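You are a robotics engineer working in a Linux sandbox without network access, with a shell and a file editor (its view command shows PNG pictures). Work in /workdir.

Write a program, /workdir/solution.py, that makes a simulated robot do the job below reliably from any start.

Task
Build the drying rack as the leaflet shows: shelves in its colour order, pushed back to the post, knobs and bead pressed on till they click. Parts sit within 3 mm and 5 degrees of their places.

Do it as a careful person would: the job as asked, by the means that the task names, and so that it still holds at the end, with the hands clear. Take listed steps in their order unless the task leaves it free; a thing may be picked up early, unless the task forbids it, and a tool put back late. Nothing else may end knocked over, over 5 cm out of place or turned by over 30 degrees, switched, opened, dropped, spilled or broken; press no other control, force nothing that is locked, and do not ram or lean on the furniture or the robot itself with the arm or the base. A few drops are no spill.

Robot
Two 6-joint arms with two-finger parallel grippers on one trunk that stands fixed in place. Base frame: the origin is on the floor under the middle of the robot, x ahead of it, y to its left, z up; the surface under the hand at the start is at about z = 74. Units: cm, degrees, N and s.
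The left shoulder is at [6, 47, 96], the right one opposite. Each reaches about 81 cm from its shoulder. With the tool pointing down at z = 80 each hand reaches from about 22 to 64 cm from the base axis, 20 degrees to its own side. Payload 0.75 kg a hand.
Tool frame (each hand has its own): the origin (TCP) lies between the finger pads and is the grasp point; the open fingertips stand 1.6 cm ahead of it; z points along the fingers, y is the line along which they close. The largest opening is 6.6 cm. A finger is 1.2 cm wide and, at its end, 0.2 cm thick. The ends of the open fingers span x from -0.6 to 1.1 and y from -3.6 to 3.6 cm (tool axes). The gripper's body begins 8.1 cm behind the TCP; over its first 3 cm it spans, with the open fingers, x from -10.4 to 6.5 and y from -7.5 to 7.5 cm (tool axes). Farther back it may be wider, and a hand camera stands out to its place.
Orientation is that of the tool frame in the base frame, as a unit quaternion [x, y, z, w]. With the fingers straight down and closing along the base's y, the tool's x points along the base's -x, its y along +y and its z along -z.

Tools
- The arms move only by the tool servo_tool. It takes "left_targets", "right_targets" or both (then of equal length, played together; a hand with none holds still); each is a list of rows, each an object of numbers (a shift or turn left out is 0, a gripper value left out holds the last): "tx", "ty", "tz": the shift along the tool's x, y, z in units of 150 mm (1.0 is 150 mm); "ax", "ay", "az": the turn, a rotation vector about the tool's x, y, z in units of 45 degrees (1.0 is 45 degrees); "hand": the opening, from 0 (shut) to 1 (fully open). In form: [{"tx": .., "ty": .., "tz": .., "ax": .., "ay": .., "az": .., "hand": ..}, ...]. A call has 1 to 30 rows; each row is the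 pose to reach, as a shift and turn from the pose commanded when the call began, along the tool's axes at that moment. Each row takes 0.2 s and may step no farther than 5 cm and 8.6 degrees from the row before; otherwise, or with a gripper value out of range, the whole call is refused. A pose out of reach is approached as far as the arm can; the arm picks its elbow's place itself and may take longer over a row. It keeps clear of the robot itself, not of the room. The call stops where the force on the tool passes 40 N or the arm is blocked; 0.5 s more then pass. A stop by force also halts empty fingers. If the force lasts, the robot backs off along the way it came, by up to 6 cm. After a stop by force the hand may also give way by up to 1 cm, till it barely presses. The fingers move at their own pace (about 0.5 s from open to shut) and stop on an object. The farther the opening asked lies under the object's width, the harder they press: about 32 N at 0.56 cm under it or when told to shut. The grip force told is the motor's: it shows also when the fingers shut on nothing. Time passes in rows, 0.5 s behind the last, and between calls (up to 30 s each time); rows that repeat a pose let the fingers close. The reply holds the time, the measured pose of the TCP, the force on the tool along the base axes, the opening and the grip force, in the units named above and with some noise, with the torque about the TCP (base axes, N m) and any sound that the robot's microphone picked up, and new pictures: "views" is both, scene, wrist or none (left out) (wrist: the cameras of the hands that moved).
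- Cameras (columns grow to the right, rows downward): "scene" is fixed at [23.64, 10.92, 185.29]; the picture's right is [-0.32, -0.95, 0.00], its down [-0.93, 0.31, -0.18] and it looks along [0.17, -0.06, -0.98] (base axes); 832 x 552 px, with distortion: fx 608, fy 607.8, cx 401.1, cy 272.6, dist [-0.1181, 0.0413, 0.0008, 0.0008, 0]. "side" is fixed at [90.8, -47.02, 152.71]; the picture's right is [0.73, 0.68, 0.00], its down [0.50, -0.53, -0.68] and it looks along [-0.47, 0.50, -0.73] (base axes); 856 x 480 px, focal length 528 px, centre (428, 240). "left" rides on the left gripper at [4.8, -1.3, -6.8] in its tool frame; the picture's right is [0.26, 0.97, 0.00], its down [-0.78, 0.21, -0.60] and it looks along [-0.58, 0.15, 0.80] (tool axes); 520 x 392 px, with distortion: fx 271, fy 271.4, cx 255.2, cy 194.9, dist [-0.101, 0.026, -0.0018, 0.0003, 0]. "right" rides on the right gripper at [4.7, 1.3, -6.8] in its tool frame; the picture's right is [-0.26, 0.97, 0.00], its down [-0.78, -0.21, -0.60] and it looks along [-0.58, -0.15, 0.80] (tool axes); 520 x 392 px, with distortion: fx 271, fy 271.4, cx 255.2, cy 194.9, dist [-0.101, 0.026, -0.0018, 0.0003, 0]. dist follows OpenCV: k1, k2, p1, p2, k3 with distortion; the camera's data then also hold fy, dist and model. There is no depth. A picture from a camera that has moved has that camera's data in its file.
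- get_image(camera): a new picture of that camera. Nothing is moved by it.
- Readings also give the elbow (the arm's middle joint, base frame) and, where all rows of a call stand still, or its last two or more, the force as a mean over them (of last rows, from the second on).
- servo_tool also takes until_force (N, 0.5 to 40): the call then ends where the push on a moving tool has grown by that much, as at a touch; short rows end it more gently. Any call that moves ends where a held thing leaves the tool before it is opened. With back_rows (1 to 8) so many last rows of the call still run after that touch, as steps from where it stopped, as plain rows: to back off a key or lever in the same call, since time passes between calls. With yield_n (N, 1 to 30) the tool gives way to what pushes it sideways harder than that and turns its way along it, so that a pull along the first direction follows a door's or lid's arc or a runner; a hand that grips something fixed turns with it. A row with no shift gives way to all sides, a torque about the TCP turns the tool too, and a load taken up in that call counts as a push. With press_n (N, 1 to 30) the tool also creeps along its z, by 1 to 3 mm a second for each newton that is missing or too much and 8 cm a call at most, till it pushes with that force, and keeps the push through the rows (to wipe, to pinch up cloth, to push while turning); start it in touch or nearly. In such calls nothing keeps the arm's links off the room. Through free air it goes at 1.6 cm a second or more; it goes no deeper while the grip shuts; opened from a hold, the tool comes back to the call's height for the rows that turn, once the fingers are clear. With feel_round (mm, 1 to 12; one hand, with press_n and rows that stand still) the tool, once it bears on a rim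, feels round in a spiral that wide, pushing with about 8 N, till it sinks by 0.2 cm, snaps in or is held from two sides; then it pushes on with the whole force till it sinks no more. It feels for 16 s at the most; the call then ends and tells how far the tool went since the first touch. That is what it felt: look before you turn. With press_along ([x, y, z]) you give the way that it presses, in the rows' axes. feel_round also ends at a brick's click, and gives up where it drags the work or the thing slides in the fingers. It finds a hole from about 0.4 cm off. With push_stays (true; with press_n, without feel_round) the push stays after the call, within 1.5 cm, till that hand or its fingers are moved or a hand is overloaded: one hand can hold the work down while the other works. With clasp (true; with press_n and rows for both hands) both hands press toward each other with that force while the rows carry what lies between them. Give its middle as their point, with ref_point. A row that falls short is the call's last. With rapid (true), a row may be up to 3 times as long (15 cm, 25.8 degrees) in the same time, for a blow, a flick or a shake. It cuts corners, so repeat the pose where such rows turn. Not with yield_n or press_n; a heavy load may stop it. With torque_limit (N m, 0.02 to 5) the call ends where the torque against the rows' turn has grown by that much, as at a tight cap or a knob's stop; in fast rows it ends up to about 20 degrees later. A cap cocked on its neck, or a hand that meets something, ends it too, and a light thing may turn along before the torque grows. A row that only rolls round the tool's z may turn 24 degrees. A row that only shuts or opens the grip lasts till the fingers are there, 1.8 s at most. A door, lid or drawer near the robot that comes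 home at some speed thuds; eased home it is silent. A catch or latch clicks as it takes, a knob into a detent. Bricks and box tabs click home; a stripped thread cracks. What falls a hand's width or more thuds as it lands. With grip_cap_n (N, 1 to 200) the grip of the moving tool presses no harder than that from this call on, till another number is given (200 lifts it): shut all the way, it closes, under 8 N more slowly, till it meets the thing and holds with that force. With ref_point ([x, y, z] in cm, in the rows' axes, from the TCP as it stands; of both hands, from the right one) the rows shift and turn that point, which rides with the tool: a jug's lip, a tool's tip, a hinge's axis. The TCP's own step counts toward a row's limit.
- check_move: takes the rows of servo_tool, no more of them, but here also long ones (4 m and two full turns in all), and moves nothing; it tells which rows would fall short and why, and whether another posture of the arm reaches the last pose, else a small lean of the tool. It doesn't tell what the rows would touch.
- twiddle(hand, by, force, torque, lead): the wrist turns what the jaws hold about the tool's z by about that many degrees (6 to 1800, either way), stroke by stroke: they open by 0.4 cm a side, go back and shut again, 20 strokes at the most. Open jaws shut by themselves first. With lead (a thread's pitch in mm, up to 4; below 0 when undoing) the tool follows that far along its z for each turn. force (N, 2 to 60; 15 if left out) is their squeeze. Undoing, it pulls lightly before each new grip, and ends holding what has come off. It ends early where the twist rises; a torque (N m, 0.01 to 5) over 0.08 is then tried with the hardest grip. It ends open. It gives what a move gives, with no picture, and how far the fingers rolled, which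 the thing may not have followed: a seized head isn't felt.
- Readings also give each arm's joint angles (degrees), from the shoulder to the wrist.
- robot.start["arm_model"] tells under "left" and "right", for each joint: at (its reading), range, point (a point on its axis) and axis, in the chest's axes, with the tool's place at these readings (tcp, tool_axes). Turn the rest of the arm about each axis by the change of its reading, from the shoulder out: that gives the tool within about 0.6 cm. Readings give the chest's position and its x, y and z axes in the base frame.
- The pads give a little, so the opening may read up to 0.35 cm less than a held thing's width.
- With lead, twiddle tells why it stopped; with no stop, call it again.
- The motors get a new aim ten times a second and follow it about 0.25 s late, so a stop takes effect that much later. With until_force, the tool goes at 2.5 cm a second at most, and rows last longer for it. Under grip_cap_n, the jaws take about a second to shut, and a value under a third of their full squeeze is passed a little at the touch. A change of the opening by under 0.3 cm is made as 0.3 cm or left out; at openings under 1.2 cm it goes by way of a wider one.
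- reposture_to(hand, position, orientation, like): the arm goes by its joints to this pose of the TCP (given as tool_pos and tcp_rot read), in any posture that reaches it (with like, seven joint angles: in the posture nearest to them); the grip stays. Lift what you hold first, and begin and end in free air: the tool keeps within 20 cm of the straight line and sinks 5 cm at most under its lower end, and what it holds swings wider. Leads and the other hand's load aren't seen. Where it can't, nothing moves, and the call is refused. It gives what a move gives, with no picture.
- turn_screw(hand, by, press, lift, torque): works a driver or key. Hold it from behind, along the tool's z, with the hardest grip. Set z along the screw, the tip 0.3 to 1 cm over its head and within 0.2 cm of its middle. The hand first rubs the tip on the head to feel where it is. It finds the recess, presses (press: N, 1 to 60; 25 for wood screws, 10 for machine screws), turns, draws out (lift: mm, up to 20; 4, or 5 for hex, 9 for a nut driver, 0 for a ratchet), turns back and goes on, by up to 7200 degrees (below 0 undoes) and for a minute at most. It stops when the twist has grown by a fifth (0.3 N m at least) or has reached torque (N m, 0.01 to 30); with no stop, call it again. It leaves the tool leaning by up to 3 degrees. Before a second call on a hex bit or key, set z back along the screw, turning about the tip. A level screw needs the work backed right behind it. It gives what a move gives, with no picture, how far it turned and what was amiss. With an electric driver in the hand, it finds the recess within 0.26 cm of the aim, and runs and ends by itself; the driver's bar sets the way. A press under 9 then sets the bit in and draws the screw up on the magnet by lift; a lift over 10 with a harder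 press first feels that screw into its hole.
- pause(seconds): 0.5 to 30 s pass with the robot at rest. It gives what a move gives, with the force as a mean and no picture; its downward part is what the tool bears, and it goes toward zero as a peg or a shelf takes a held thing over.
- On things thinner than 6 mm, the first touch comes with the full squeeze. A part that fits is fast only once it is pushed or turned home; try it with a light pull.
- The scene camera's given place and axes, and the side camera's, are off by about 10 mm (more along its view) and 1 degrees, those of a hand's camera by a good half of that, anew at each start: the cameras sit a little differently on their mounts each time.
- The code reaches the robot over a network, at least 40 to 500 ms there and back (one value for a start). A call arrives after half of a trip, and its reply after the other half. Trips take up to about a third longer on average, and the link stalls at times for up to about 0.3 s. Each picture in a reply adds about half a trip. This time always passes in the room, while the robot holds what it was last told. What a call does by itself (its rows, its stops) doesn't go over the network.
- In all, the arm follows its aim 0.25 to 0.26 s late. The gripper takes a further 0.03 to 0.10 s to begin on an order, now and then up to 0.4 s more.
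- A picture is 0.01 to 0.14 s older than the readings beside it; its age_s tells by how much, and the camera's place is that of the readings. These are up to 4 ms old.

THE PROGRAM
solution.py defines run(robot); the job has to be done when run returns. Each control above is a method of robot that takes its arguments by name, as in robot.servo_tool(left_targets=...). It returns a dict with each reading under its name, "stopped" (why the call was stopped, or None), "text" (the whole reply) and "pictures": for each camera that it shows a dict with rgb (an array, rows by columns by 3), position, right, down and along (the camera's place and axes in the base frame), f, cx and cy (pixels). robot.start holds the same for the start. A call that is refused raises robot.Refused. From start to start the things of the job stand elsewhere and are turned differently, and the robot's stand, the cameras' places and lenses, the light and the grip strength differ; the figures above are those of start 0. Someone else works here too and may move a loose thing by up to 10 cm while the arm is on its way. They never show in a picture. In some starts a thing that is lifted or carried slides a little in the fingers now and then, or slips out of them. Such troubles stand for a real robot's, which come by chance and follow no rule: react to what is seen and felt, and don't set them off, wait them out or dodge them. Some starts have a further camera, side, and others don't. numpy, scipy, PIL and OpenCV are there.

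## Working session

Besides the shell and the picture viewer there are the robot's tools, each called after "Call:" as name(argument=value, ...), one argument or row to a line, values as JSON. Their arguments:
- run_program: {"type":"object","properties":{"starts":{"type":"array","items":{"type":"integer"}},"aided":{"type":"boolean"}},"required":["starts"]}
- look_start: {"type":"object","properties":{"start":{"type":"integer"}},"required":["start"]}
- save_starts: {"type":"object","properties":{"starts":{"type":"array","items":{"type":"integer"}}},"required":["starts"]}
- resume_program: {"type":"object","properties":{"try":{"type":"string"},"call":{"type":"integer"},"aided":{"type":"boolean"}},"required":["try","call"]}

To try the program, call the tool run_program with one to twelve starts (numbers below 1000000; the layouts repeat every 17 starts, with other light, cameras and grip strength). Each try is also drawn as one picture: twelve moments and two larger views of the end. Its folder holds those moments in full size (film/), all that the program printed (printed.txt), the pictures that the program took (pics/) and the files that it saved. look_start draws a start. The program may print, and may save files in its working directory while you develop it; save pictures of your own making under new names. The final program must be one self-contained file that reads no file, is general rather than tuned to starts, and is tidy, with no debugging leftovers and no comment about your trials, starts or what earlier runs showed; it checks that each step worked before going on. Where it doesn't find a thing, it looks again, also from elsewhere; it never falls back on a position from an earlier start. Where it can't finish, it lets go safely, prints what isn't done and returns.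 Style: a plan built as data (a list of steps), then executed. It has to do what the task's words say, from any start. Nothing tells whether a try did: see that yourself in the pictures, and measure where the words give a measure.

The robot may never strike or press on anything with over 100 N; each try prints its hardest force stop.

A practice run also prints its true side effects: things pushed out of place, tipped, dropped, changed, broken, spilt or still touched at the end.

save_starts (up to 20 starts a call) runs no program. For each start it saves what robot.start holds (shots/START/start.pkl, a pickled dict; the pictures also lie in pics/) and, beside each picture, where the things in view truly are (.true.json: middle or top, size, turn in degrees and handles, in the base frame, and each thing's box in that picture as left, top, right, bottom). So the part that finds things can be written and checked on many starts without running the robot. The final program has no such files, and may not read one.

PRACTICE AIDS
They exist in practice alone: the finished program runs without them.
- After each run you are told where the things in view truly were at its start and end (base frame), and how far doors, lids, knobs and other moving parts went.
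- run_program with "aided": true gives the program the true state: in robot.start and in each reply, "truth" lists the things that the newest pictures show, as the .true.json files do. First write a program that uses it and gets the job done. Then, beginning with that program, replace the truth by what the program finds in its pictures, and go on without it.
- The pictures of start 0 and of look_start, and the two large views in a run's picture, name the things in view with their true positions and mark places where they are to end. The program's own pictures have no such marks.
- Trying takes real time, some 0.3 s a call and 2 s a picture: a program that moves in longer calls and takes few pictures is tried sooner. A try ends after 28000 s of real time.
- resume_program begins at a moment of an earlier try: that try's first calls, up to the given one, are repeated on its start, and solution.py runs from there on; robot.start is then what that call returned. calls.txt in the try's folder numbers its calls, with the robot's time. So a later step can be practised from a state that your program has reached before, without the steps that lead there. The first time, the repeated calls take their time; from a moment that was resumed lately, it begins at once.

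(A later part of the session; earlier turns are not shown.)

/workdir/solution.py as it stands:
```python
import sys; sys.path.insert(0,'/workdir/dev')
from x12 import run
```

```bash
cd /workdir && cat src/k_hands.py
```

```text
# ------------------------------------------------------- taking and carrying

REST = np.array([30, -18, 112, 0, 80, 0]) * DEG
ASIDE = np.array([88, -16, 112, 0, 80, 0]) * DEG
HOVER = 5.5
SPARE = 1.3
LIFT = 3.0
AWKWARD = 5.0
UNSEEN = Boxes.of((26, 60, -80, 80, TABLE, 96), (60, 100, -45, 45, TABLE, 101))
FLAT = spread((50, 50, 0.03), (0.1, 0.1, 500))


@dataclass
class Hold:
    """How a thing is taken: by which hand and grip, turned how where it lies and where it goes."""
    name: str
    hand: str
    grip: Grip
    take: np.ndarray
    put: np.ndarray


def backed(T, cm):
    return T @ shift(z=-cm)


def lifted(T):
    return [T, moved(T, EZ * LIFT)]


class Hands:
    """Moves that any step needs: getting about, looking, taking and letting go."""

    def __init__(self, robot):
        self.belief = Belief()
        self.arms = Arms(robot, self.belief)
        self.eyes = Eyes(robot, self.belief, self.arms)
        self.fixed, self.clutter = [FURNITURE, UNSEEN], Boxes.of()
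        self.holds, self.latest, self.failed = {}, None, []

    def things(self):
        return [name for name in KINDS if name in self.belief.local]

    def boxes(self, name, origin=None):
        return KINDS[name].boxes.at(self.belief.pose(name, origin))

    def held(self, hand):
        return [name for name in self.things() if self.belief.holder(name) == hand]

    def arm(self, hand):
        return Boxes.join([arm_boxes(hand, self.arms.posture(hand), self.arms.opening[hand])]
                          + [self.boxes(name) for name in self.held(hand)])

    def space(self, hand, opening, touch=(), without=(), more=(), alone=False):
        """What the arm has to keep clear of; alone leaves out the other arm and what either holds."""
        lying = [n for n in self.things() if not self.belief.holder(n) and n not in (*touch, *without)]
        obstacles = self.fixed + [self.clutter] + [self.boxes(n) for n in lying] + list(more) + ([] if alone else [self.arm(OTHER[hand])])
        load = [] if alone else [self.boxes(n, hand) for n in self.held(hand)]
        return Space(hand, opening, obstacles, [self.boxes(n) for n in touch], Boxes.join(load) if load else None)

    def go(self, hand, q, opening=None):
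        """Take the arm to a posture along a clear route."""
        if q is None:
            raise Trouble("out of the %s arm's reach" % hand)
        start = self.arms.posture(hand)
        if joint_way(start, q) < 0.5 and opening is None:
            return
        width = max(self.arms.opening[hand], opening or 0)
        route = self.space(hand, width).route(start, q)
        if route is None and not self.held(OTHER[hand]) and not self.resting(OTHER[hand]):
            self.rest(OTHER[hand])
            route = self.space(hand, width).route(start, q)
        if route is None:
            raise NoWay("no clear way for the %s arm" % hand)
        self.arms.follow(hand, route, opening, 0.8 if self.held(hand) else 1.2)

    def travel(self, hand, goal, opening=None):
        self.go(hand, posture(hand, goal), opening)

    def rest(self, hand, where=REST):
        self.go(hand, where * [-SIDE[hand], 1, 1, 1, 1, 1])

    def resting(self, hand):
        return any(joint_way(self.arms.posture(hand), q * [-SIDE[hand], 1, 1, 1, 1, 1]) < 4 for q in (REST, ASIDE))

    def sweep(self, hand, poses, opening):
        """The room that an arm takes up at some tool poses."""
        postures = [posture(hand, T) for T in poses]
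        return Boxes.join([arm_boxes(hand, q, opening) for q in postures if q is not None])

    def make_way(self, hand, poses):
        """Put the other arm to rest if it stands where this one is to work."""
        if not self.held(OTHER[hand]) and self.arm(OTHER[hand]).room(self.sweep(hand, poses, OPEN)).min() < 2.5:
            self.rest(OTHER[hand])

    def viewpoints(self, hand, points, far, way=None, avoid=(), screens=()):
        """Postures from which the hand's camera sees the points, the best first.

        The first points count most; way is the wanted line of sight.
        """
        points = np.reshape(points, (-1, 3))
        middle, mount = points.mean(0), self.belief.local[hand + " camera"]
        outward = math.atan2(*(middle - shoulder(hand))[1::-1])
        sight = mount[:3, :3] @ unit([0, -0.3, 1])
        leans = [(0, 0), (20, 180)] + [(tilt, swing) for tilt in (20, 40, 60) for swing in (-50, -25, 0, 25, 50)]
        tilt, swing, roll, cm = np.array([(*lean, roll, cm) for lean in leans for roll in range(0, 360, 20)
                                          for cm in (far, far * 1.25, far * 1.55)]).T
        R = about(2, outward + swing * DEG) @ about(1, np.pi - tilt * DEG) @ about(2, roll * DEG)
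        found, good = postures_for(hand, pose(middle - R @ mount[:3, 3] - R @ sight * cm[:, None], R))
        costs = 0.5 * strain(found) + joint_way(self.arms.posture(hand), found) / 60 + (cm / far - 1) * 1.5
        costs += 0 if way is None else 6 * (1 - R @ sight @ unit(way))
        found, costs = found[good], costs[good]
        if not len(found):
            return []
        room = self.space(hand, OPEN, more=avoid).room(found)
        blocks = Boxes.join([self.boxes(n) for n in self.things() if n not in BOARDS
                             and self.belief.holder(n) is None] + list(screens))
        good = []
        for cost, q, left in zip(costs, found, room):
            if left >= SAFE_GAP:
                T = forward(hand, q)
                eye = apply(T, mount[:3, 3])
                near = points + unit(eye - points) * 0.6
                hidden = Boxes.join([blocks, finger_boxes(OPEN - 1).at(T), finger_boxes(OPEN).at(T)]).hides(eye, near, -0.05)
                seen = apply(inv(T @ mount), points)
                hidden |= (np.abs(seen[:, :2]) > seen[:, 2:] * [0.85, 0.66]).any(1)
                lost = np.average(hidden, weights=1 / (1.0 + np.arange(len(points))))
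                if lost < 0.6:
                    good.append((cost + 8 * lost, q))
        return [q for _, q in sorted(good, key=lambda item: item[0])]

    def watch(self, hand, points, far=18, way=None, avoid=(), screens=()):
        """Take the hand's camera to where it sees the points; False if there is no such place."""
        for q in self.viewpoints(hand, points, far, way, avoid, screens)[:2]:
            try:
                self.go(hand, q, OPEN)
                return True
            except NoWay:
                continue
        return False

    @staticmethod
    def rate(space, tools):
        """How much each line of tool poses is disliked, without bound if it cannot be had; it is entered at its first."""
        _, across, down = np.moveaxis(tools[..., 0, 2, :3], -1, 0)
        postures, good = line_postures(space.hand, np.concatenate([backed(tools[..., :1, :, :], HOVER * 0.8), tools], -3))
        strains = strain(postures)
        costs = strains[..., 1] + 0.4 * strains.max(-1) + 6 * np.abs(across)
        good = good[..., -1] & (np.abs(across) < 0.5) & (down < -0.4)
        if good.any():
            rooms = space.rooms(postures[good].reshape(-1, 6)).reshape(3, good.sum(), -1).min(2)
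            costs[good] += 2 * np.maximum(0.1 - rooms[0], 0) + 1.2 * np.maximum(1.6 - rooms[1:].min(0), 0) ** 2
            good[good] = rooms.min(0) > 0
        return np.where(good, costs, np.inf)

    def options(self, name, path, hands=tuple(SIDE), more=(), without=()):
        """The ways to hold a thing at path[0] and along the other poses: cost and turn by hand and grip."""
        kind, found = KINDS[name], {}
        opening = min(OPEN, max(grip.width for grip in kind.grips) + SPARE)
        tools = np.array(path) @ (np.array(kind.turns) @ np.array([[grip.tool] for grip in kind.grips]))[:, :, None]
        for hand in hands:
            space = self.space(hand, opening, without=[name, *without], more=more, alone=True)
            space.all = Boxes.join([space.all, kind.boxes.at(path[0])])
            for number, costs in enumerate(self.rate(space, tools)):
                if np.isfinite(costs.min()):
                    grip = kind.grips[number]
                    shun = sum(1.0 + 1.5 * (hold.grip is grip) for hold in self.failed if (hold.name, hold.hand) == (name, hand))
                    found[hand, number] = costs.min() + grip.cost / 2 + shun / 2, kind.turns[costs.argmin()]
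        return found

    def ground(self, points):
        """The height of the table or board under each point."""
        on = [(np.abs(apply(inv(self.belief.pose(n)), points)[..., :2]) < BOARD_HALF).all(-1)
              for n in BOARDS if n in self.belief.local]
        return TABLE + BOARD * np.any(on, axis=0)

    def spots(self, name):
        """Poses in which the thing can be set down, clear of all else and near to either hand."""
        kind, found = KINDS[name], []
        others = Boxes.join([self.clutter] + [self.boxes(n)[int(n in BOARDS):] for n in self.things()
                                                                if not self.belief.rides(n, name)])
        grid = np.array([(x, y, 0) for x in np.arange(30, 58, 2.0) for y in np.arange(-50, 51, 2.0)])
        outline = kind.shape.corners - kind.shape.centre
        for rest in kind.rests:
            spins = len(kind.turns) > 4 and abs(rest[2, 2]) > 0.9
            for R in [turn(EZ, a * DEG) @ rest for a in range(0, 1 if spins else 360, 45)]:
                under = self.ground(grid[:, None] + (outline + unit(outline) * 0.8) @ R[:3, :3].T)
                middle = apply(R, kind.shape.centre) * [1, 1, 0]
                poses = np.array([moved(R, p - middle + EZ * z) for p, z in zip(grid, under[:, 0])])
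                room = kind.boxes.at(poses).room(others).reshape(len(poses), -1).min(1)
                costs = np.linalg.norm(grid - [[(40, 16, 0)], [(40, -16, 0)], [(34, 0, 0)]], axis=2) - 6 * room
                costs[:, (room < 0.8) | (np.ptp(under, axis=1) > 0)] = np.inf
                found += [poses[index] for index in set(costs.argmin(1)) if np.isfinite(costs.min())]
        return found

    def choose(self, name, path, hands=tuple(SIDE), more=()):
        """How to take a thing toward path[0], and where to set it down on the way if one hold will not do."""
        places = [self.belief.pose(name), None]
        options = [self.options(name, lifted(places[0])), self.options(name, path, hands, more)]

        def best(i, j):
            return min([(options[i][key][0] + options[j][key][0], key) for key in options[i] if key in options[j]],
                       default=(np.inf, None))

        if best(0, 1)[0] > AWKWARD and options[0] and options[1]:
            places += self.spots(name)
            options += [self.options(name, lifted(T)) for T in places[2:]]
        stops = shortest_path([[best(i, j)[0] + AWKWARD * 0.7 for j in range(len(places))] for i in range(len(places))])
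        if stops is None:
            raise Trouble("no hand can take the %s to its place (%d, %d)" % (name, len(options[0]), len(options[1])))
        hand, number = key = best(0, stops[1])[1]
        take, put = options[0][key][1], options[stops[1]][key][1]
        trace("note", "choice %s %s cost %.1f grip %d stops %d" % (name, hand, best(0, stops[1])[0], number, len(stops)))
        return Hold(name, hand, KINDS[name].grips[number], take, put @ inv(take)), places[stops[1]]

    def pinch(self, hold):
        """Bring the fingers to a thing, by sight, and shut them on it."""
        name, hand, arms, width = hold.name, hold.hand, self.arms, hold.grip.width

        def goal():
            return self.belief.pose(name) @ hold.take @ hold.grip.tool

        self.make_way(hand, [goal(), backed(goal(), HOVER)])
        for _ in range(3):
            before = goal()
            self.travel(hand, backed(before, HOVER * 0.8), OPEN)
            if not self.eyes.look(hand, name):
                raise Missing(name)
            if gap(before, goal())[0] < 1.2 and gap(before, goal())[1] < 10 * DEG:
                break
        arms.line(hand, backed(goal(), 3.0), 0.9, min(OPEN, width + self.spare(name)))
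        arms.line(hand, backed(goal(), 1.7), 0.7, point=FINGERTIP)
        arms.settle(hand, backed(goal(), 1.6), FINGERTIP, goal()[:3, 2], 0.1)
        arms.line(hand, goal(), 0.6, free=False, point=FINGERTIP)
        trace("miss", "take", arms.miss(hand, goal(), FINGERTIP))
        if 0.35 < norm(arms.miss(hand, goal(), FINGERTIP)) < 0.8:
            arms.line(hand, goal(), 0.3, free=False, point=FINGERTIP)
        if norm(arms.miss(hand, goal(), FINGERTIP)) > 0.45:
            arms.line(hand, backed(goal(), HOVER * 0.8), free=False)
            self.belief.loosen(name, SHIFTED / 4)
            raise Trouble("the fingers did not get down to the " + name)
        arms.settle(hand, goal(), FINGERTIP, goal()[:3, 2], 0.12, 1)
        found = arms.grip(hand, 0)
        trace("note", "grip %s %.2f for %.2f, force %s" % (name, found, width, arms.reply[hand + "_gripper_force"]))
        if not width - 0.6 < found < width + 0.3:
            arms.grip(hand, width + self.spare(name))
            arms.line(hand, backed(arms.tool(hand), HOVER * 0.8))
            self.belief.loosen(name, SHIFTED)
            raise Trouble("the fingers did not shut on the %s as they should" % name)

    def take(self, hold):
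        """Pinch a thing; from now on it rides with the hand."""
        name, self.latest = hold.name, hold
        self.pinch(hold)
        self.holds[name] = hold
        self.belief.attach(name, hold.hand)
        self.belief.loosen(name, self.eyes.in_fingers(name, spread((0.03, 0.1, 0.03), (1.0, 0.7, 1.0))))
        self.centre_in_fingers(name, inv(hold.take @ hold.grip.tool))

    @staticmethod
    def spare(name):
        return 0.55 if name == "base" else SPARE

    def centre_in_fingers(self, name, planned):
        """Shut fingers have the thing midway between them, with its faces along theirs."""
        belief = self.belief
        now = belief.local[name]
        rows = lever(FINGERTIP - now[:3, 3])
        d = rows @ offset(now, planned)
        information = np.diag([0, 1 / 0.03 ** 2, 0, 1 / (0.8 * DEG) ** 2, 0, 1 / (0.8 * DEG) ** 2])
        belief.learn(belief.parent[name], name, rows.T @ information @ rows, rows.T @ information @ d)

    def lift(self, hold):
        """Raise a thing clear of where it lay, and see how it sits in the fingers."""
        height = self.belief.pose(hold.name)[2, 3] + LIFT
        for _ in range(3):
            rise = height - self.belief.pose(hold.name)[2, 3]
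            if rise < 0.6:
                break
            self.arms.line(hold.hand, moved(self.arms.tool(hold.hand), EZ * rise), 0.8, free=False)
            self.eyes.look(hold.hand, hold.name)

    def set_down(self, hold, place):
        """Put a held thing down on the table or a board."""
        hand = hold.hand

        def goal(high):
            return moved(place @ hold.put @ inv(self.belief.local[hold.name]), EZ * high)

        self.make_way(hand, [goal(0), goal(LIFT)])
        self.travel(hand, goal(LIFT))
        self.eyes.look(hand, hold.name)
        self.arms.line(hand, goal(0.8), 0.8)
        self.arms.line(hand, goal(-0.15), 0.3, free=False)
        self.let_go(hold)
        self.belief.loosen(hold.name, spread(0.3, 5))
        self.belief.assume(None, hold.name, place @ hold.put, FLAT)
        self.arms.grip(hand, OPEN)
        if not self.eyes.look(hand, hold.name):
            raise Missing(hold.name)

    def touch(self, name, point, way, hands=tuple(SIDE), more=(), depth=0.0):
        """Bring shut fingers along a way to a point of a thing, and so far on; tell the hand and its foremost point."""
        tools = np.array([frame((0, 0, 0), math.sin(tilt) * heading(swing) - math.cos(tilt) * EZ, flip * heading(swing + np.pi / 2))
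                          for tilt in np.arange(0, 61, 10) * DEG for swing in np.arange(24) * 15 * DEG for flip in (1, -1)])
        tools = tools[(tools[:, :3, 2] @ way > 0.4) & (np.abs(tools[:, :3, 1] @ way) < 0.4)]
        tips = FINGERTIP + np.outer(np.clip(1.5 * tools[:, :3, 0] @ way, -0.49, 0.49), EX)
        tools[:, :3, 3] = -np.einsum("nij,nj->ni", tools[:, :3, :3], tips)

        def lines(shorts):
            return np.stack([moved(tools, apply(self.belief.pose(name), point) - way * d) for d in shorts], 1)

        riders = [other for other in self.things() if self.belief.rides(other, name)]
        costs = {hand: self.rate(self.space(hand, 0, riders, more=more, alone=True), lines([1.5, 0]))
                 + 0.05 * joint_way(self.arms.posture(hand), postures_for(hand, lines([0])[:, 0])[0])
                 + 2 * (1 - tools[:, :3, 2] @ way) for hand in hands}
        hand = min(costs, key=lambda key: costs[key].min())
        best = costs[hand].argmin()
        if not np.isfinite(costs[hand][best]):
            raise Trouble("no hand can push the " + name)
        start = lines([2.5])[best, 0]
        if len(hands) > 1:
            self.make_way(hand, [start, backed(start, HOVER)])
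        self.travel(hand, backed(start, 1.5), OPEN)
        self.eyes.look(hand, name)
        self.arms.grip(hand, 0)
        start, near, end = lines([2.0, 0.7, -depth])[best]
        self.arms.line(hand, start, 0.8)
        self.arms.line(hand, near, 0.6, point=tips[best])
        self.arms.settle(hand, near, tips[best], way, 0.15, 1)
        self.arms.line(hand, end, 0.25, free=False, point=tips[best])
        trace("miss", "poke", self.arms.miss(hand, end, tips[best]))
        return hand, tips[best]

    def draw_back(self, hand, way):
        """Take shut fingers away from what they have pushed along a way, and open them."""
        self.arms.line(hand, backed(moved(self.arms.tool(hand), -way * 2.2), 2.0), 0.8, free=False)
        self.arms.grip(hand, OPEN)

    def let_go(self, hold, parent=None):
        """Leave a held thing where it is."""
        del self.holds[hold.name]
        self.belief.attach(hold.name, parent)
        self.belief.loosen(hold.name, spread(0.08, 1.0))
        self.withdraw(hold)

    def withdraw(self, hold):
        """Open the fingers and draw them back."""
        hand = hold.hand
        self.arms.grip(hand, min(OPEN, hold.grip.width + self.spare(hold.name)))
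        self.arms.line(hand, backed(self.arms.tool(hand), HOVER * 0.75), 1.0, free=False)


class NoWay(Trouble):
    """An arm cannot get to where it is wanted."""


class Missing(Trouble):
    """A thing is not where it was thought to be."""

    def __init__(self, name):
        super().__init__("the %s is not where it was" % name)
        self.name = name
```

```bash
cd /workdir && sed -n 1,300p src/m_rack.py
```

```text
# ---------------------------------------------------------- building the rack

BRINK = 0.6
STROKE = 1.1 * np.array([1, 1, 0.75, 0.55, 0.35, 0.16, 0])
PECKS = [(0, 0)] * 3 + [(r * math.cos(a), r * math.sin(a)) for r in (0.1, 0.18) for a in np.array([0, 2, 4, 1, 3, 5]) * np.pi / 3]
WIGGLE = [(r * math.cos(a), r * math.sin(a)) for r, a in zip(np.r_[np.linspace(0.08, 0.26, 14), 0.13, 0], np.arange(16) * 0.95)]
NUDGED = {"base": spread((0.03, 0.03, 0.005), (0.03, 0.03, 0.15)), "yoke": spread((0.2, 0.02, 0.02), 0.1),
          "rod": spread((0.1, 0.02, 0.02), 0.1), "shelf": spread((0.03, 0.1, 0.03), (0.5, 0.1, 0.3))}


@dataclass
class Gate:
    """An opening that a part's nose has to find, so far short of the seat, and where it is checked on its way on.

    The opening is made of the edges within reach of a point of the parent.
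    """
    short: float
    stops: tuple
    middle: tuple
    reach: tuple


@dataclass
class Seat:
    """Where a part belongs: its pose on its parent, and the way along which its nose goes in.

    The other hand's camera looks at the sights, along the sight way. If the part ends short,
    it is pushed at its tail. What slides is held up, with its nose down.
    """
    parent: str
    pose: np.ndarray
    way: np.ndarray
    nose: tuple
    tail: tuple
    gates: list
    sights: list
    sight_way: tuple
    standoff: float = 3.0
    slides: bool = False

    def before(self, short):
        """The part's pose on its parent so far short of the seat."""
        T = moved(self.pose, -self.way * short)
        if self.slides and short > 0:
            nose = shift(*self.nose)
            T = moved(T, EZ * min(0.55, short * 0.5)) @ nose @ turn(EX, -min(6.0, short) * DEG) @ inv(nose)
        return T

    def shorts(self):
        first = self.gates[0].short
        return [0, first / 3, first / 1.5, first, first + self.standoff]


def panel_seat(side):
    x = side * SLOT_X
    return Seat("base", shift(x, SLOT_Y, 0), -EZ, (0, 0, -TENON), (0, 0, EAR_TOP),
                [Gate(TENON, (TENON - 0.5, -0.1), (x, SLOT_Y, 0), (0.8, 3.4, 0.1))],
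                [(x, -3.8, 0), (x, 2.2, 0), (x, -6.3, 3), (x, 4.7, 3), (x, -6.3, 9), (0, -7.6, 0)], (side * 0.7, 0.7, -0.6))


def shelf_seat(level):
    z = RAILS[level]
    return Seat("base", shift(0, POST_Y - POST[0] - SHELF_HALF, z), EY, (0, SHELF_HALF, 0), (0, TONGUE_END, 0.2),
                [Gate(11.4, (10.2, 7.5, 4, 1, -0.03), (0, -6.3, z + 1), (7, 1.5, 3))],
                [(x, y, z + 1.6) for y in (-6.6, -10) for x in (-5, 5)], (0, 0.6, -0.8), 1.6, True)


def knob_seat(colour):
    peg = PEG_TOP - SHELF_HIGH
    return Seat(colour + " shelf", shift(0, PEG_Y, SHELF_HIGH + KNOB[1]), -EZ, (0, 0, -KNOB[1]), (0, 0, KNOB[1]),
                [Gate(peg, (peg - 0.45,), (0, PEG_Y, 1), (2, 2, 2))],
                [(0, PEG_Y, PEG_TOP + 0.1), (-1.7, PEG_Y, 1), (1.7, PEG_Y, 1), (-4, -SHELF_HALF, 1), (4, -SHELF_HALF, 1)],
                (0, 0.5, -0.4), 2.2)


ROD_HIGH = EAR_HOLE - PANEL_TOP - PLATE
EARS = np.array([(x, y, EAR_TOP) for y in (-1.7, 1.7) for x in (-SLOT_X, SLOT_X)])
SEATS = {
    "left panel": panel_seat(-1),
    "right panel": panel_seat(1),
    "post": Seat("base", shift(0, POST_Y, -POST_DEPTH), -EZ, (0, 0, 0), (0, 0, POST[1]),
                 [Gate(POST_DEPTH, (POST_DEPTH - 0.45, 0.1), (0, POST_Y, 0), (1, 1, 0.1))],
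                 [(0, POST_Y, 0), (0, POST_Y, 3), (0, POST_Y, 7)], (0, 0.7, -0.7)),
    "yoke": Seat("base", shift(0, SLOT_Y, PANEL_TOP + PLATE), -EZ, (0, 0, -PLATE), (0, 0, PLATE),
                 [Gate(EAR_TOP - PANEL_TOP, (4.3, 3.2, 0), (0, SLOT_Y, EAR_TOP), (8, 2, 3.5))],
                 [*EARS + [0, SLOT_Y, -1.5], *[(x, -3.4, EAR_TOP + 1.2) for x in (-8, 0, 8)]], (0.3, 1, -0.35)),
    "rod": Seat("yoke", frame((-SLOT_X - PLATE, 0, ROD_HIGH), EX, EZ), EX, (0, 0, ROD_LENGTH), (0, 0, -ROD_HEAD),
                [Gate(ROD_LENGTH, (14.1, 13.0, 8.5, 4.2), (-SLOT_X, 0, ROD_HIGH), (1, 2, 2)),
                 Gate(ROD_LENGTH - 2 * SLOT_X, (1.9, 0.8), (SLOT_X, 0, ROD_HIGH), (1, 2, 2))],
                [*[(x, -0.5, ROD_HIGH) for x in (-8.6, -10, -13, 0, 4)], *EARS - EZ * PANEL_TOP, (-8, -2.6, 0), (8, -2.6, 0)],
                (0.3, 0.9, -0.3), 2.5),
    "bead": Seat("rod", shift(z=ROD_LENGTH - ROD_TIP + BEAD[1]), -EZ, (0, 0, -BEAD[1]), (0, 0, BEAD[1]),
                 [Gate(ROD_TIP, (ROD_TIP - 0.45,), (0, 0, ROD_LENGTH), (0.6, 0.6, 1.6))],
                 [(0, 0, ROD_LENGTH + z) for z in (0.3, 1.5, -3)], (0.1, 0.9, -0.3), 2.5),
}
BETWEEN_HANDS = Boxes.of((-5, 5, -12, 12, EAR_TOP + 2, 45))


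class Builder(Seeker):
    """The steps of the leaflet."""

    def __init__(self, robot):
        super().__init__(robot)
        self.seats, self.colours, self.clicked, self.engaged = dict(SEATS), (), set(), None

    def take_order(self):
        """Give each shelf the seat that the leaflet shows it in."""
        self.colours = self.read_leaflet()
        for level, colour in enumerate(self.colours):
            self.seats[colour + " shelf"], self.seats[colour + " knob"] = shelf_seat(level), knob_seat(colour)

    # The base

    def base_room(self, places):
        """How clear the base is of everything else on the table at each (x, y, yaw)."""
        others = [self.boxes(n) for n in self.things() if n != "base"]
        return KINDS["base"].boxes.at([self.base_at(p) for p in places]).room(Boxes.join(others))

    @staticmethod
    def base_at(place):
        return flat(place[0], place[1], TABLE + BASE[2], place[2])

    def in_rack(self, name, short=0.0):
        """The pose that a part is to have on the base."""
        return np.eye(4) if name == "base" else self.in_rack(self.seats[name].parent) @ self.seats[name].before(short)

    def effort(self, base, limit):
        """How hard it is to build the rack on a base at this pose, reckoned up to a limit."""
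        total = 0.0
        for name in ("post", "yoke", "right panel", "left panel", "rod", *[colour + " shelf" for colour in self.colours]):
            order = list(self.seats)
            done = ["base"] + order[:order.index(name)]
            rack = [KINDS[other].boxes.at(base @ self.in_rack(other)) for other in done]
            path = [base @ self.in_rack(name, d) for d in self.seats[name].shorts()[::2]]
            putting = self.options(name, path, more=rack, without=done)
            taking = self.options(name, lifted(self.belief.pose(name)), more=rack, without=done) if putting else {}
            ways = [taking[key][0] + putting[key][0] for key in taking if key in putting]
            if taking and name != "post" and "panel" not in name:
                ways.append(AWKWARD + sum(min(cost for cost, _ in found.values()) for found in (taking, putting)))
            total += min(ways, default=4 * AWKWARD)
            if total > limit:
                break
        return total

    def site(self):
        """Where the rack is best built, with its front toward the robot."""
        places = np.array([(x, y, FACING + a * DEG) for x in np.arange(42, 55, 1.5) for y in np.arange(-18, 18.1, 1.5)
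                           for a in range(-32, 33, 8)])
        places = places[self.base_room(places) > 1.0]
        if not len(places):
            raise Trouble("there is no room for the base")
        x, y, yaw = places.T
        costs = ((x - 44) / 5) ** 2 + ((y - 1) / 8) ** 2 + ((yaw - FACING) / (25 * DEG)) ** 2
        best = (np.inf, None)
        for index in np.argsort(costs)[:150]:
            if costs[index] < best[0]:
                best = min(best, (costs[index] + self.effort(self.base_at(places[index]), best[0] - costs[index]), index))
        trace("note", "site cost %.1f" % best[0])
        return places[best[1]]

    def base_path(self, site):
        """Poses along which the base can slide and turn to the site."""
        T = self.belief.pose("base")
        start = np.r_[T[:2, 3], site[2] + wrap(yaw_of(T) - site[2])]
        middle = np.mean([self.belief.pose(hand + " board")[1, 3] for hand in SIDE])
        nodes = [start, site] + [np.array([x, middle + dy, yaw]) for x in np.arange(39, 55, 3.0)
                                 for dy in (-1.5, 0, 1.5) for yaw in (start[2], site[2])]
        least = min(0.7, self.base_room([start])[0] - 0.1)

        def length(a, b):
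            return norm((a - b) * [1, 1, 9]) + 0.5 + max(0, a[0] + b[0] - 88) * abs(a[2] - b[2])

        def between(a, b):
            count = int(norm((a - b) * [1, 1, 14]) / 1.2) + 1
            return [a + (b - a) * (k + 1) / count for k in range(count)]

        for need in (max(least, 0.7), least, least - 0.5):
            path = shortest_path([[length(a, b) for a in nodes] for b in nodes],
                                 lambda i, j: self.base_room(between(nodes[i], nodes[j])).min() >= need)
            if path:
                return [self.base_at(p) for i, j in zip(path, path[1:]) for p in between(nodes[i], nodes[j])]
        raise Trouble("there is no room to turn the base")

    def square_base(self):
        """Slide the base, by one of its slots, to where the rack is to stand."""
        site = self.site()
        trace("note", "site %s" % site)
        for _ in range(7):
            now = self.belief.pose("base")
            cm, angle = gap(now, self.base_at(site))
            if cm < 0.9 and angle < 4 * DEG:
                return
            path, best = self.base_path(site), None
            for hand in SIDE:
                space = self.space(hand, 3.0, without=["base"], alone=True)
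                for grip in KINDS["base"].grips:
                    tools = np.array([now] + path) @ grip.tool
                    postures, good = line_postures(hand, np.stack([backed(tools, HOVER), tools], 1).reshape(-1, 4, 4))
                    good = np.logical_and.accumulate(good & (space.room(postures) > 0))
                    count = good.sum() // 2 - 1
                    if count > 0:
                        worth = 10 * count / len(path) - grip.cost - 0.3 * strain(postures[good]).max()
                        if best is None or worth > best[0]:
                            best = worth, count, Hold("base", hand, grip, np.eye(4), np.eye(4))
            if best is None:
                raise Trouble("no hand can move the base")
            _, count, hold = best
            trace("note", "drag %s %d/%d cost %.2f" % (hold.hand, count, len(path), hold.grip.cost))
            self.drag(hold, path[:count])
        raise Trouble("the base did not come to its site")

    def drag(self, hold, path):
        """Slide the base along a path. It may twist in the fingers, which are set square to it again to let go."""
        hand = hold.hand
        self.make_way(hand, [T @ hold.grip.tool for T in path[::4] + path[-1:]])
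        self.take(hold)
        poses = [moved(T @ inv(self.belief.local["base"]), EZ * 0.1) for T in path]
        self.arms.run(hand, self.arms.readings(hand, poses), free=False)
        self.arms.line(hand, poses[-1], free=False)
        self.belief.loosen("base", self.eyes.in_fingers("base", spread(0.3, 6)))
        self.belief.attach("base", None)
        self.belief.assume(None, "base", path[-1], FLAT)
        self.eyes.look(hand, "base")
        self.arms.line(hand, self.belief.pose("base") @ hold.grip.tool, 0.4, free=False)
        self.let_go(hold)
        self.belief.loosen("base", spread((0.3, 0.3, 0.1), (1, 1, 3)))
        self.belief.assume(None, "base", path[-1], FLAT)
        self.arms.grip(hand, OPEN)
        if not self.eyes.look(hand, "base"):
            raise Missing("base")

    # Parts that go into a seat

    def seated(self, name, short=0.0):
        """The part's pose in the room when it is so far short of its seat."""
        seat = self.seats[name]
        return self.belief.pose(seat.parent) @ seat.before(short)

    def way(self, name):
        seat = self.seats[name]
        return self.belief.pose(seat.parent)[:3, :3] @ seat.way

    def focus(self, hold, gate):
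        """Have the eyes mind the part's nose, and the mouth that it has to find."""
        name, seat = hold.name, self.seats[hold.name]
        back = inv(self.in_rack(seat.parent))
        rack = {other: back @ self.in_rack(other) for other in self.eyes.members("base")}
        self.eyes.mind("mouth", seat.parent, rack, gate.middle, gate.reach, (0.1, 0.1, 0.05))
        self.eyes.mind("nose", name, {name: np.eye(4)}, apply(inv(hold.put), seat.nose), 3.5, 0.015)

    def nose(self, hold):
        """The part's nose in the tool's frame."""
        return apply(self.belief.pose("nose", hold.hand) @ inv(hold.put), self.seats[hold.name].nose)

    def tool_for(self, hold, short, aside=(0, 0)):
        """The tool's pose when the part is so far short of its seat, and a little beside its way."""
        T = self.belief.pose("mouth") @ self.seats[hold.name].before(short) @ hold.put @ inv(self.belief.pose("nose", hold.hand))
        return moved(T, frame((0, 0, 0), self.way(hold.name), (1, 1, 1))[:3, :2] @ aside)

    def short(self, hold):
        """How far the part's nose is short of its seat."""
        return float(self.way(hold.name) @ self.arms.miss(hold.hand, self.tool_for(hold, 0), self.nose(hold)))

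    def fetch(self, name, hands=tuple(SIDE), more=()):
        """Take a part such that it can go into its seat; where one hold will not do, set it down in between."""
        if name not in self.belief.local:
            self.find(name)
        for _ in range(6):
            if is_small(name):
                self.examine(name)
            hold, spot = self.choose(name, [self.seated(name, d) for d in self.seats[name].shorts()], hands, more)
            self.take(hold)
            self.lift(hold)
            if spot is None:
                return hold
            self.set_down(hold, spot)
        raise Trouble("the %s cannot be taken as it has to be" % name)

    def bring(self, hold):
        """Carry the part before its seat, and tell which cameras look on."""
        name, hand, seat = hold.name, hold.hand, self.seats[hold.name]
        self.focus(hold, seat.gates[0])
        poses, cameras = [self.tool_for(hold, d) for d in seat.shorts()], [hand]
        parent, opening = self.belief.pose(seat.parent), self.arms.opening[hand]
        sweep = self.sweep(hand, poses + [backed(poses[0], HOVER), moved(poses[-1], EZ * 5)], opening + SPARE)
        loads = KINDS[name].boxes.at([T @ self.belief.local[name] for T in poses])
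        way = self.belief.pose("base")[:3, :3] @ seat.sight_way
        if self.watch(OTHER[hand], apply(parent, seat.sights), 19, way, [sweep, loads], [self.sweep(hand, poses[3:4], opening)]):
            cameras.append(OTHER[hand])
        else:
            self.make_way(hand, poses)
        if seat.slides:
            above = moved(poses[-1], EZ * max(0.0, PLATFORM + 3 - self.seated(name)[2, 3]))
            self.travel(hand, moved(above, -self.way(name) * 1.5))
            self.sight(hold, [hand], "base")
            self.arms.line(hand, moved(self.tool_for(hold, seat.shorts()[-1]), EZ * 1.5), 1.5)
        else:
            self.travel(hand, poses[-1])
        self.engaged = hold
        self.sight(hold, cameras, "base", details=["mouth"])
```

```bash
cd /workdir && sed -n 301,600p src/m_rack.py; cat src/n_job.py; printf "import sys; sys.path.insert(0,'/workdir/dev')\nfrom x13 import run\n" > solution.py
```

```text
        return cameras

    def marks(self, name, *more):
        """The things that show where a part's seat is; they may have been nudged."""
        marks = list(dict.fromkeys([*more, self.seats[name].parent]))
        for mark in marks:
            self.belief.loosen(mark, NUDGED[mark.split()[-1]])
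        return marks

    def sight(self, hold, cameras, *more, details=()):
        """See how the part lies to its seat."""
        name = hold.name
        marks = self.marks(name, *more)
        details = [*details, *["nose"] * bool(KINDS[name].shape.radius > 7 and name != "yoke" and "shelf" not in name)]
        self.belief.loosen(name, self.eyes.in_fingers(name, spread((0.015, 0.005, 0.015), (0.1, 0.3, 0.1))))
        seen = set().union(*[self.eyes.look(camera, *marks, name, *details) for camera in cameras])
        trace("nose", self, hold)
        if name not in seen:
            raise Trouble("the %s cannot be seen in the fingers" % name)
        if "base" in more and not seen & set(marks):
            raise Missing("base")

    def along(self, hold, shorts, aside=(0, 0), free=False):
        """Take the part through points of its way in."""
        poses, way = [self.tool_for(hold, d, aside) for d in shorts], self.way(hold.name)
        point = self.nose(hold) if abs(way[2]) < 0.5 else None
        path = self.arms.readings(hold.hand, poses, point, None if self.seats[hold.name].slides else way)
        self.arms.run(hold.hand, path, free=free)

    def wiggle(self, hold, aside, turned):
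        """Move the nose about where it is held up, pressing lightly."""
        way, nose, short = self.way(hold.name), self.nose(hold), self.short(hold)
        poses = [self.tool_for(hold, short, aside + about(2, turned)[:2, :2] @ step) for step in WIGGLE]
        path = self.arms.readings(hold.hand, poses, nose, way)
        self.arms.run(hold.hand, path + self.arms.strained(hold.hand, path[0], nose, way * 1.6), free=False)

    def aim(self, hold, gate, aside, cameras):
        """Draw the nose back and bring it to the brink of an opening, until it is seen to stand before it."""
        for _ in range(3):
            back = np.arange(self.short(hold), gate.short + BRINK + STROKE[0], 0.7)[1:]
            self.along(hold, np.r_[back, gate.short + BRINK + STROKE], aside, free=True)
            self.sight(hold, cameras)
            miss = self.arms.miss(hold.hand, self.tool_for(hold, self.short(hold), aside), self.nose(hold))
            if norm(miss) < 0.25 and self.short(hold) > gate.short + 0.1:
                break

    def advance(self, hold, gate, short, aside, cameras):
        """Take the part on along its way in; False if something holds it up."""
        level = abs(self.way(hold.name)[2]) < 0.5
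        for attempt, over in enumerate((0, 0.15, 0.4, 0.7)):
            before = self.short(hold)
            inside = before < gate.short - 0.35
            self.along(hold, np.linspace(before, short - over * inside, 6 if before - short < 1.5 else 9)[1:], aside)
            trace("nose", self, hold)
            if self.short(hold) < short + 0.25 or level:
                self.sight(hold, cameras)
            if self.short(hold) < short + 0.25:
                return True
            if attempt or abs(self.short(hold) - gate.short) < 0.2:
                self.wiggle(hold, aside, 2.4 * attempt)
                trace("note", "wiggled")
                self.sight(hold, cameras)
                if self.short(hold) < short + 0.25:
                    return True
                if self.short(hold) > gate.short - (0.35 if attempt else 0.1):
                    return False
        return self.short(hold) < short + 0.6

    def insert(self, hold, cameras):
        """Take the part in by sight; where its nose meets a rim, it is drawn back and tried a little aside."""
        for number, gate in enumerate(self.seats[hold.name].gates):
            if number:
                self.focus(hold, gate)
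                self.sight(hold, cameras, details=["mouth"])
            for aside in np.array(PECKS):
                trace("note", "peck %s %.1f %s mouth %s" % (hold.name, gate.short, aside, self.belief.local["mouth"][:3, 3]))
                self.aim(hold, gate, aside, cameras)
                if all(self.advance(hold, gate, short, aside, cameras) for short in gate.stops):
                    break
            else:
                raise Trouble("the %s does not go in" % hold.name)

    def leave(self, hold, cameras):
        """Let go of a part in its seat, and see how it sits."""
        name, self.engaged = hold.name, None
        self.belief.local[name] = self.belief.local[name] @ inv(hold.put)
        self.let_go(hold, self.seats[name].parent)
        self.eyes.slack[name] = spread(0.05 + 0.7 * np.abs(self.seats[name].way), 0.7)
        self.inspect(name, cameras)

    def inspect(self, name, cameras):
        """See how a part sits, and tell how far it is short of its seat."""
        seat = self.seats[name]
        marks = self.marks(name)
        self.belief.loosen(name, spread(0.03 + 0.3 * np.abs(seat.way), 0.5))
        for camera in cameras:
            self.eyes.look(camera, *marks, name)
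        trace("seat", name, offset(seat.pose, self.belief.local[name]))

    def lack(self, name):
        """How far a part that has been let go is short of its seat."""
        seat = self.seats[name]
        return float(seat.way @ (seat.pose - self.belief.local[name])[:3, 3])

    def push_home(self, name, left=0.0):
        """Push a part on with the fingertips until it is no more than a little short of its seat."""
        seat = self.seats[name]
        for extra in (0, 0.2, 0.5, 0.9):
            if self.lack(name) < 0.15 + left:
                return
            depth = self.lack(name) - left
            hand, _ = self.touch(name, seat.tail, self.way(name), depth=depth + extra)
            self.draw_back(hand, self.way(name))
            self.belief.local[name] = moved(self.belief.local[name], seat.way * depth)
            self.inspect(name, [hand])
        if self.lack(name) > 0.28:
            raise Trouble("the %s does not go home" % name)

    def placed(self, name):
        return self.belief.parent.get(name) == self.seats[name].parent

    def fit(self, name):
        """Take a part and put it into its seat."""
        if not self.placed(name):
            hold = self.holds.get(name) or self.fetch(name)
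            cameras = self.bring(hold)
            self.insert(hold, cameras)
            self.leave(hold, cameras)
        self.push_home(name, 0.1)

    # Parts that click on

    def press(self, name, points, most, course=None):
        """Press a part on harder and harder until there is a click.

        Of the points that ride with the tools, the first presses and goes along the course; a second one holds against it.
        """
        arms, way, first = self.arms, self.way(name), next(iter(points))
        course = way if course is None else course
        goals = {hand: arms.tool(hand) for hand in points}
        trims = {hand: np.zeros(6) for hand in points}
        aims = {hand: self.belief.joints[hand] for hand in points}
        start, clicks, sunk = goals[first], arms.clicks, 0.0
        for newtons in np.arange(2, most + 1, 2):
            paths = {}
            goals[first] = moved(start, course * sunk / (course @ way))
            for hand, point in points.items():
                trims[hand] += 0.6 * offset(arms.tool(hand), goals[hand])
                aim = arms.readings(hand, [nudge(goals[hand], trims[hand])], point)[0]
                aim = aim + arms.strained(hand, aim, point, way * newtons * (1 if hand == first else -1))
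                paths[hand], aims[hand] = list(np.linspace(aims[hand], aim, 4)[1:]), aim
            reply = arms.play(paths, free=False)
            sunk = -way @ arms.miss(first, start, points[first])
            trace("press", self, sunk, newtons, goals)
            if arms.clicks > clicks or sunk > (2.6 if len(points) == 1 else 1.4) or any(
                    norm(reply[hand + "_contact_force"]) > 35 for hand in points):
                break
        arms.play({hand: list(np.linspace(aims[hand], self.belief.joints[hand], 7)[1:]) for hand in points}, free=False)

    def clicks_home(self, name, action):
        """Do something to a part that is not yet fast, and note whether it has clicked."""
        clicks = self.arms.clicks
        try:
            if name not in self.clicked:
                action()
        finally:
            if self.arms.clicks > clicks:
                self.clicked.add(name)

    def fit_bead(self):
        """Press the bead onto the rod, whose head the left hand holds against it."""
        apart, way = [BETWEEN_HANDS.at(self.belief.pose("base"))], self.way("bead")

        def put_on():
            hold = None if self.placed("bead") else self.holds.get("bead") or self.fetch("bead", ["right"], apart)
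            if hold:
                self.aim(hold, self.seats["bead"].gates[0], (0, 0), self.bring(hold))
            depth = self.lack("rod") - 0.15
            points = dict([self.touch("rod", self.seats["rod"].tail, -way, ["left"], apart, depth)])
            self.belief.local["rod"] = moved(self.belief.local["rod"], self.seats["rod"].way * max(depth, 0))
            clicks = self.arms.clicks
            if hold:
                self.insert(hold, ["right"])
                self.press("bead", {"right": self.nose(hold), **points}, 4)
                self.leave(hold, ["right"])
            if self.arms.clicks == clicks:
                self.press("bead", dict([self.touch("bead", self.seats["bead"].tail, way, ["right"], apart), *points.items()]), 30)
                self.draw_back("right", way)
            self.draw_back("left", -way)
            self.inspect("rod", ["left"])

        self.clicks_home("bead", put_on)
        if "bead" not in self.clicked:
            raise Trouble("the bead has not clicked")
        self.push_home("rod", 0.1)

    def fit_shelf(self, level):
        self.fit(self.colours[level] + " shelf")

    def fit_knob(self, level):
        """Press a knob onto its shelf, which tips forward under it and is pushed back to the post afterwards."""
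        name, shelf = self.colours[level] + " knob", self.colours[level] + " shelf"

        def put_on():
            hold = self.holds.get(name) or self.fetch(name)
            cameras = self.bring(hold)
            self.insert(hold, cameras)
            self.press(name, {hold.hand: self.nose(hold)}, 14)
            self.sight(hold, cameras)
            self.leave(hold, cameras)
            self.inspect(shelf, cameras)

        def press_top():
            way = self.way(name)
            hand, tip = self.touch(name, self.seats[name].tail, way)
            self.press(name, {hand: tip}, 30, way - 0.45 * self.way(shelf))
            self.draw_back(hand, way)
            self.inspect(shelf, [hand])

        if not self.placed(name):
            self.clicks_home(name, put_on)
        self.clicks_home(name, press_top)
        self.push_home(shelf)
        if name not in self.clicked:
            raise Trouble("the %s has not clicked" % name)

    # The finished rack

    def check(self):
        """Look the rack over, and push home what has shifted."""
        sliding = ["rod"] + [colour + " shelf" for colour in self.colours]
        base, cameras = self.belief.pose("base"), []
        for hand, side in SIDE.items():
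            sights = [(-side * x, y, z) for x, y, z in ((1.7, -11, 2), (1.7, -11, 12), (7.5, -1, 18), (5, -6, 6))]
            if self.watch(hand, apply(base, sights), 22, base[:3, :3] @ (side, 0.7, -0.5)):
                self.eyes.look(hand, *self.marks("rod", "base"))
                cameras.append(hand)
        if not cameras:
            raise Trouble("no camera can see the rack")
        for name in sliding:
            self.inspect(name, cameras)
        for name in sliding:
            self.push_home(name, 0.1 * (name == "rod"))
# ------------------------------------------------------------------- the job

ATTEMPTS = 8


class Worker(Builder):
    """Carries out steps, and after a trouble gets to where the step can be tried again."""

    def perform(self, step):
        """Try a step until it is done; the last trouble is returned if it cannot be."""
        trouble, self.latest = None, None
        for attempt in range(ATTEMPTS):
            try:
                if trouble:
                    self.recover(trouble, attempt)
                step.action(self, *step.arguments)
                return None
            except Trouble as new:
                trouble = new
                print("%s: %s" % (step.text, trouble))
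                trace("trouble", trouble)
        return trouble

    def recover(self, trouble, attempt):
        """Free the hands, and find again what has fallen or been moved. Every other time, start with a new hold."""
        if isinstance(trouble, Missing):
            self.lost.add(trouble.name)
            self.decoys.append((trouble.name, self.belief.pose(trouble.name)[:3, 3]))
        elif self.latest and attempt > 1:
            self.failed.append(self.latest)
        if attempt > 2:
            self.clutter = Boxes.of()
        for hand in self.free_hands(np.zeros(3)):
            self.retreat(hand)
        for hold in list(self.holds.values()):
            self.rescue(hold, attempt % 2 == 0)
        if self.lost:
            self.lost.update(self.review())
        for name in sorted(self.lost, key=lambda name: (name not in BOARDS, name != "base")):
            self.find(name)
            self.lost.remove(name)

    def retreat(self, hand):
        """Draw an empty hand back from whatever it is close to."""
        if self.space(hand, self.arms.opening[hand]).room([self.arms.posture(hand)])[0] < 1.0:
            self.arms.grip(hand, self.arms.opening[hand] + 0.6)
            self.arms.line(hand, backed(self.arms.tool(hand), HOVER * 0.75), 1.0, free=False)
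        self.arms.grip(hand, OPEN)

    def rescue(self, hold, put_down):
        """See what has become of a held thing, draw it out of its seat, and put it down if that is wanted."""
        name, hand, belief = hold.name, hold.hand, self.belief
        gone = self.arms.grip(hand, 0) < min(0.5, hold.grip.width - 0.4)
        if self.engaged and gone and self.short(hold) < self.seats[name].gates[0].short - 0.4:
            self.leave(hold, [hand])
            if self.eyes.look(hand, name):
                return
            belief.attach(name, None)
        elif gone or name == "base":
            self.let_go(hold)
        if name not in self.holds:
            self.engaged = None
            self.arms.grip(hand, OPEN)
            self.lost.add(name)
            return
        if self.engaged:
            self.along(hold, np.linspace(self.short(hold), self.seats[name].shorts()[-1], 14)[1:])
            self.engaged = None
        belief.loosen(name, self.eyes.in_fingers(name, SLIPPED * 2))
        if not self.eyes.look(hand, name) or put_down:
            self.put_aside(hold)

    def put_aside(self, hold):
        """Put a held thing down where there is room for it, or back into its holder."""
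        name = hold.name
        places = self.spots(name)
        if name in HOLDERS:
            places.insert(0, self.belief.pose(HOLDERS[name][0]) @ HOLDERS[name][1])
        space = self.space(hold.hand, hold.grip.width + SPARE, alone=True)
        for place in places:
            turns = np.array(KINDS[name].turns)
            costs = self.rate(space, np.array(lifted(place)) @ (turns @ inv(self.belief.local[name]))[:, None])
            if np.isfinite(costs.min()):
                hold.put = turns[costs.argmin()]
                return self.set_down(hold, place)
        return None

    def give_up(self):
        """Let go safely, and take the hands away."""
        for action in [lambda hold=hold: self.rescue(hold, True) for hold in self.holds.values()] + [
                lambda hand=hand: self.retreat(hand) for hand in SIDE] + [self.stand_aside]:
            try:
                action()
            except Trouble as trouble:
                print("while letting go: %s" % trouble)


@dataclass
class Step:
    text: str
    action: object
    arguments: tuple = ()


PLAN = [
    Step("look over the table", Worker.survey),
    Step("read the leaflet", Worker.take_order),
    Step("set the base straight", Worker.square_base),
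    *[Step("fit the " + name, Worker.fit, (name,)) for name in ("left panel", "right panel", "post", "yoke", "rod")],
    Step("press the bead on", Worker.fit_bead),
    *[step for level in range(len(RAILS)) for step in (Step("slide shelf %d in" % (level + 1), Worker.fit_shelf, (level,)),
                                                       Step("press knob %d on" % (level + 1), Worker.fit_knob, (level,)))],
    Step("check the rack", Worker.check),
    Step("take the hands away", Worker.stand_aside),
]


def run(robot):
    worker = Worker(robot)
    for number, step in enumerate(PLAN):
        if worker.perform(step):
            worker.give_up()
            print("Not done: " + "; ".join(left.text for left in PLAN[number:]))
            return
    print("The rack is built.")
```

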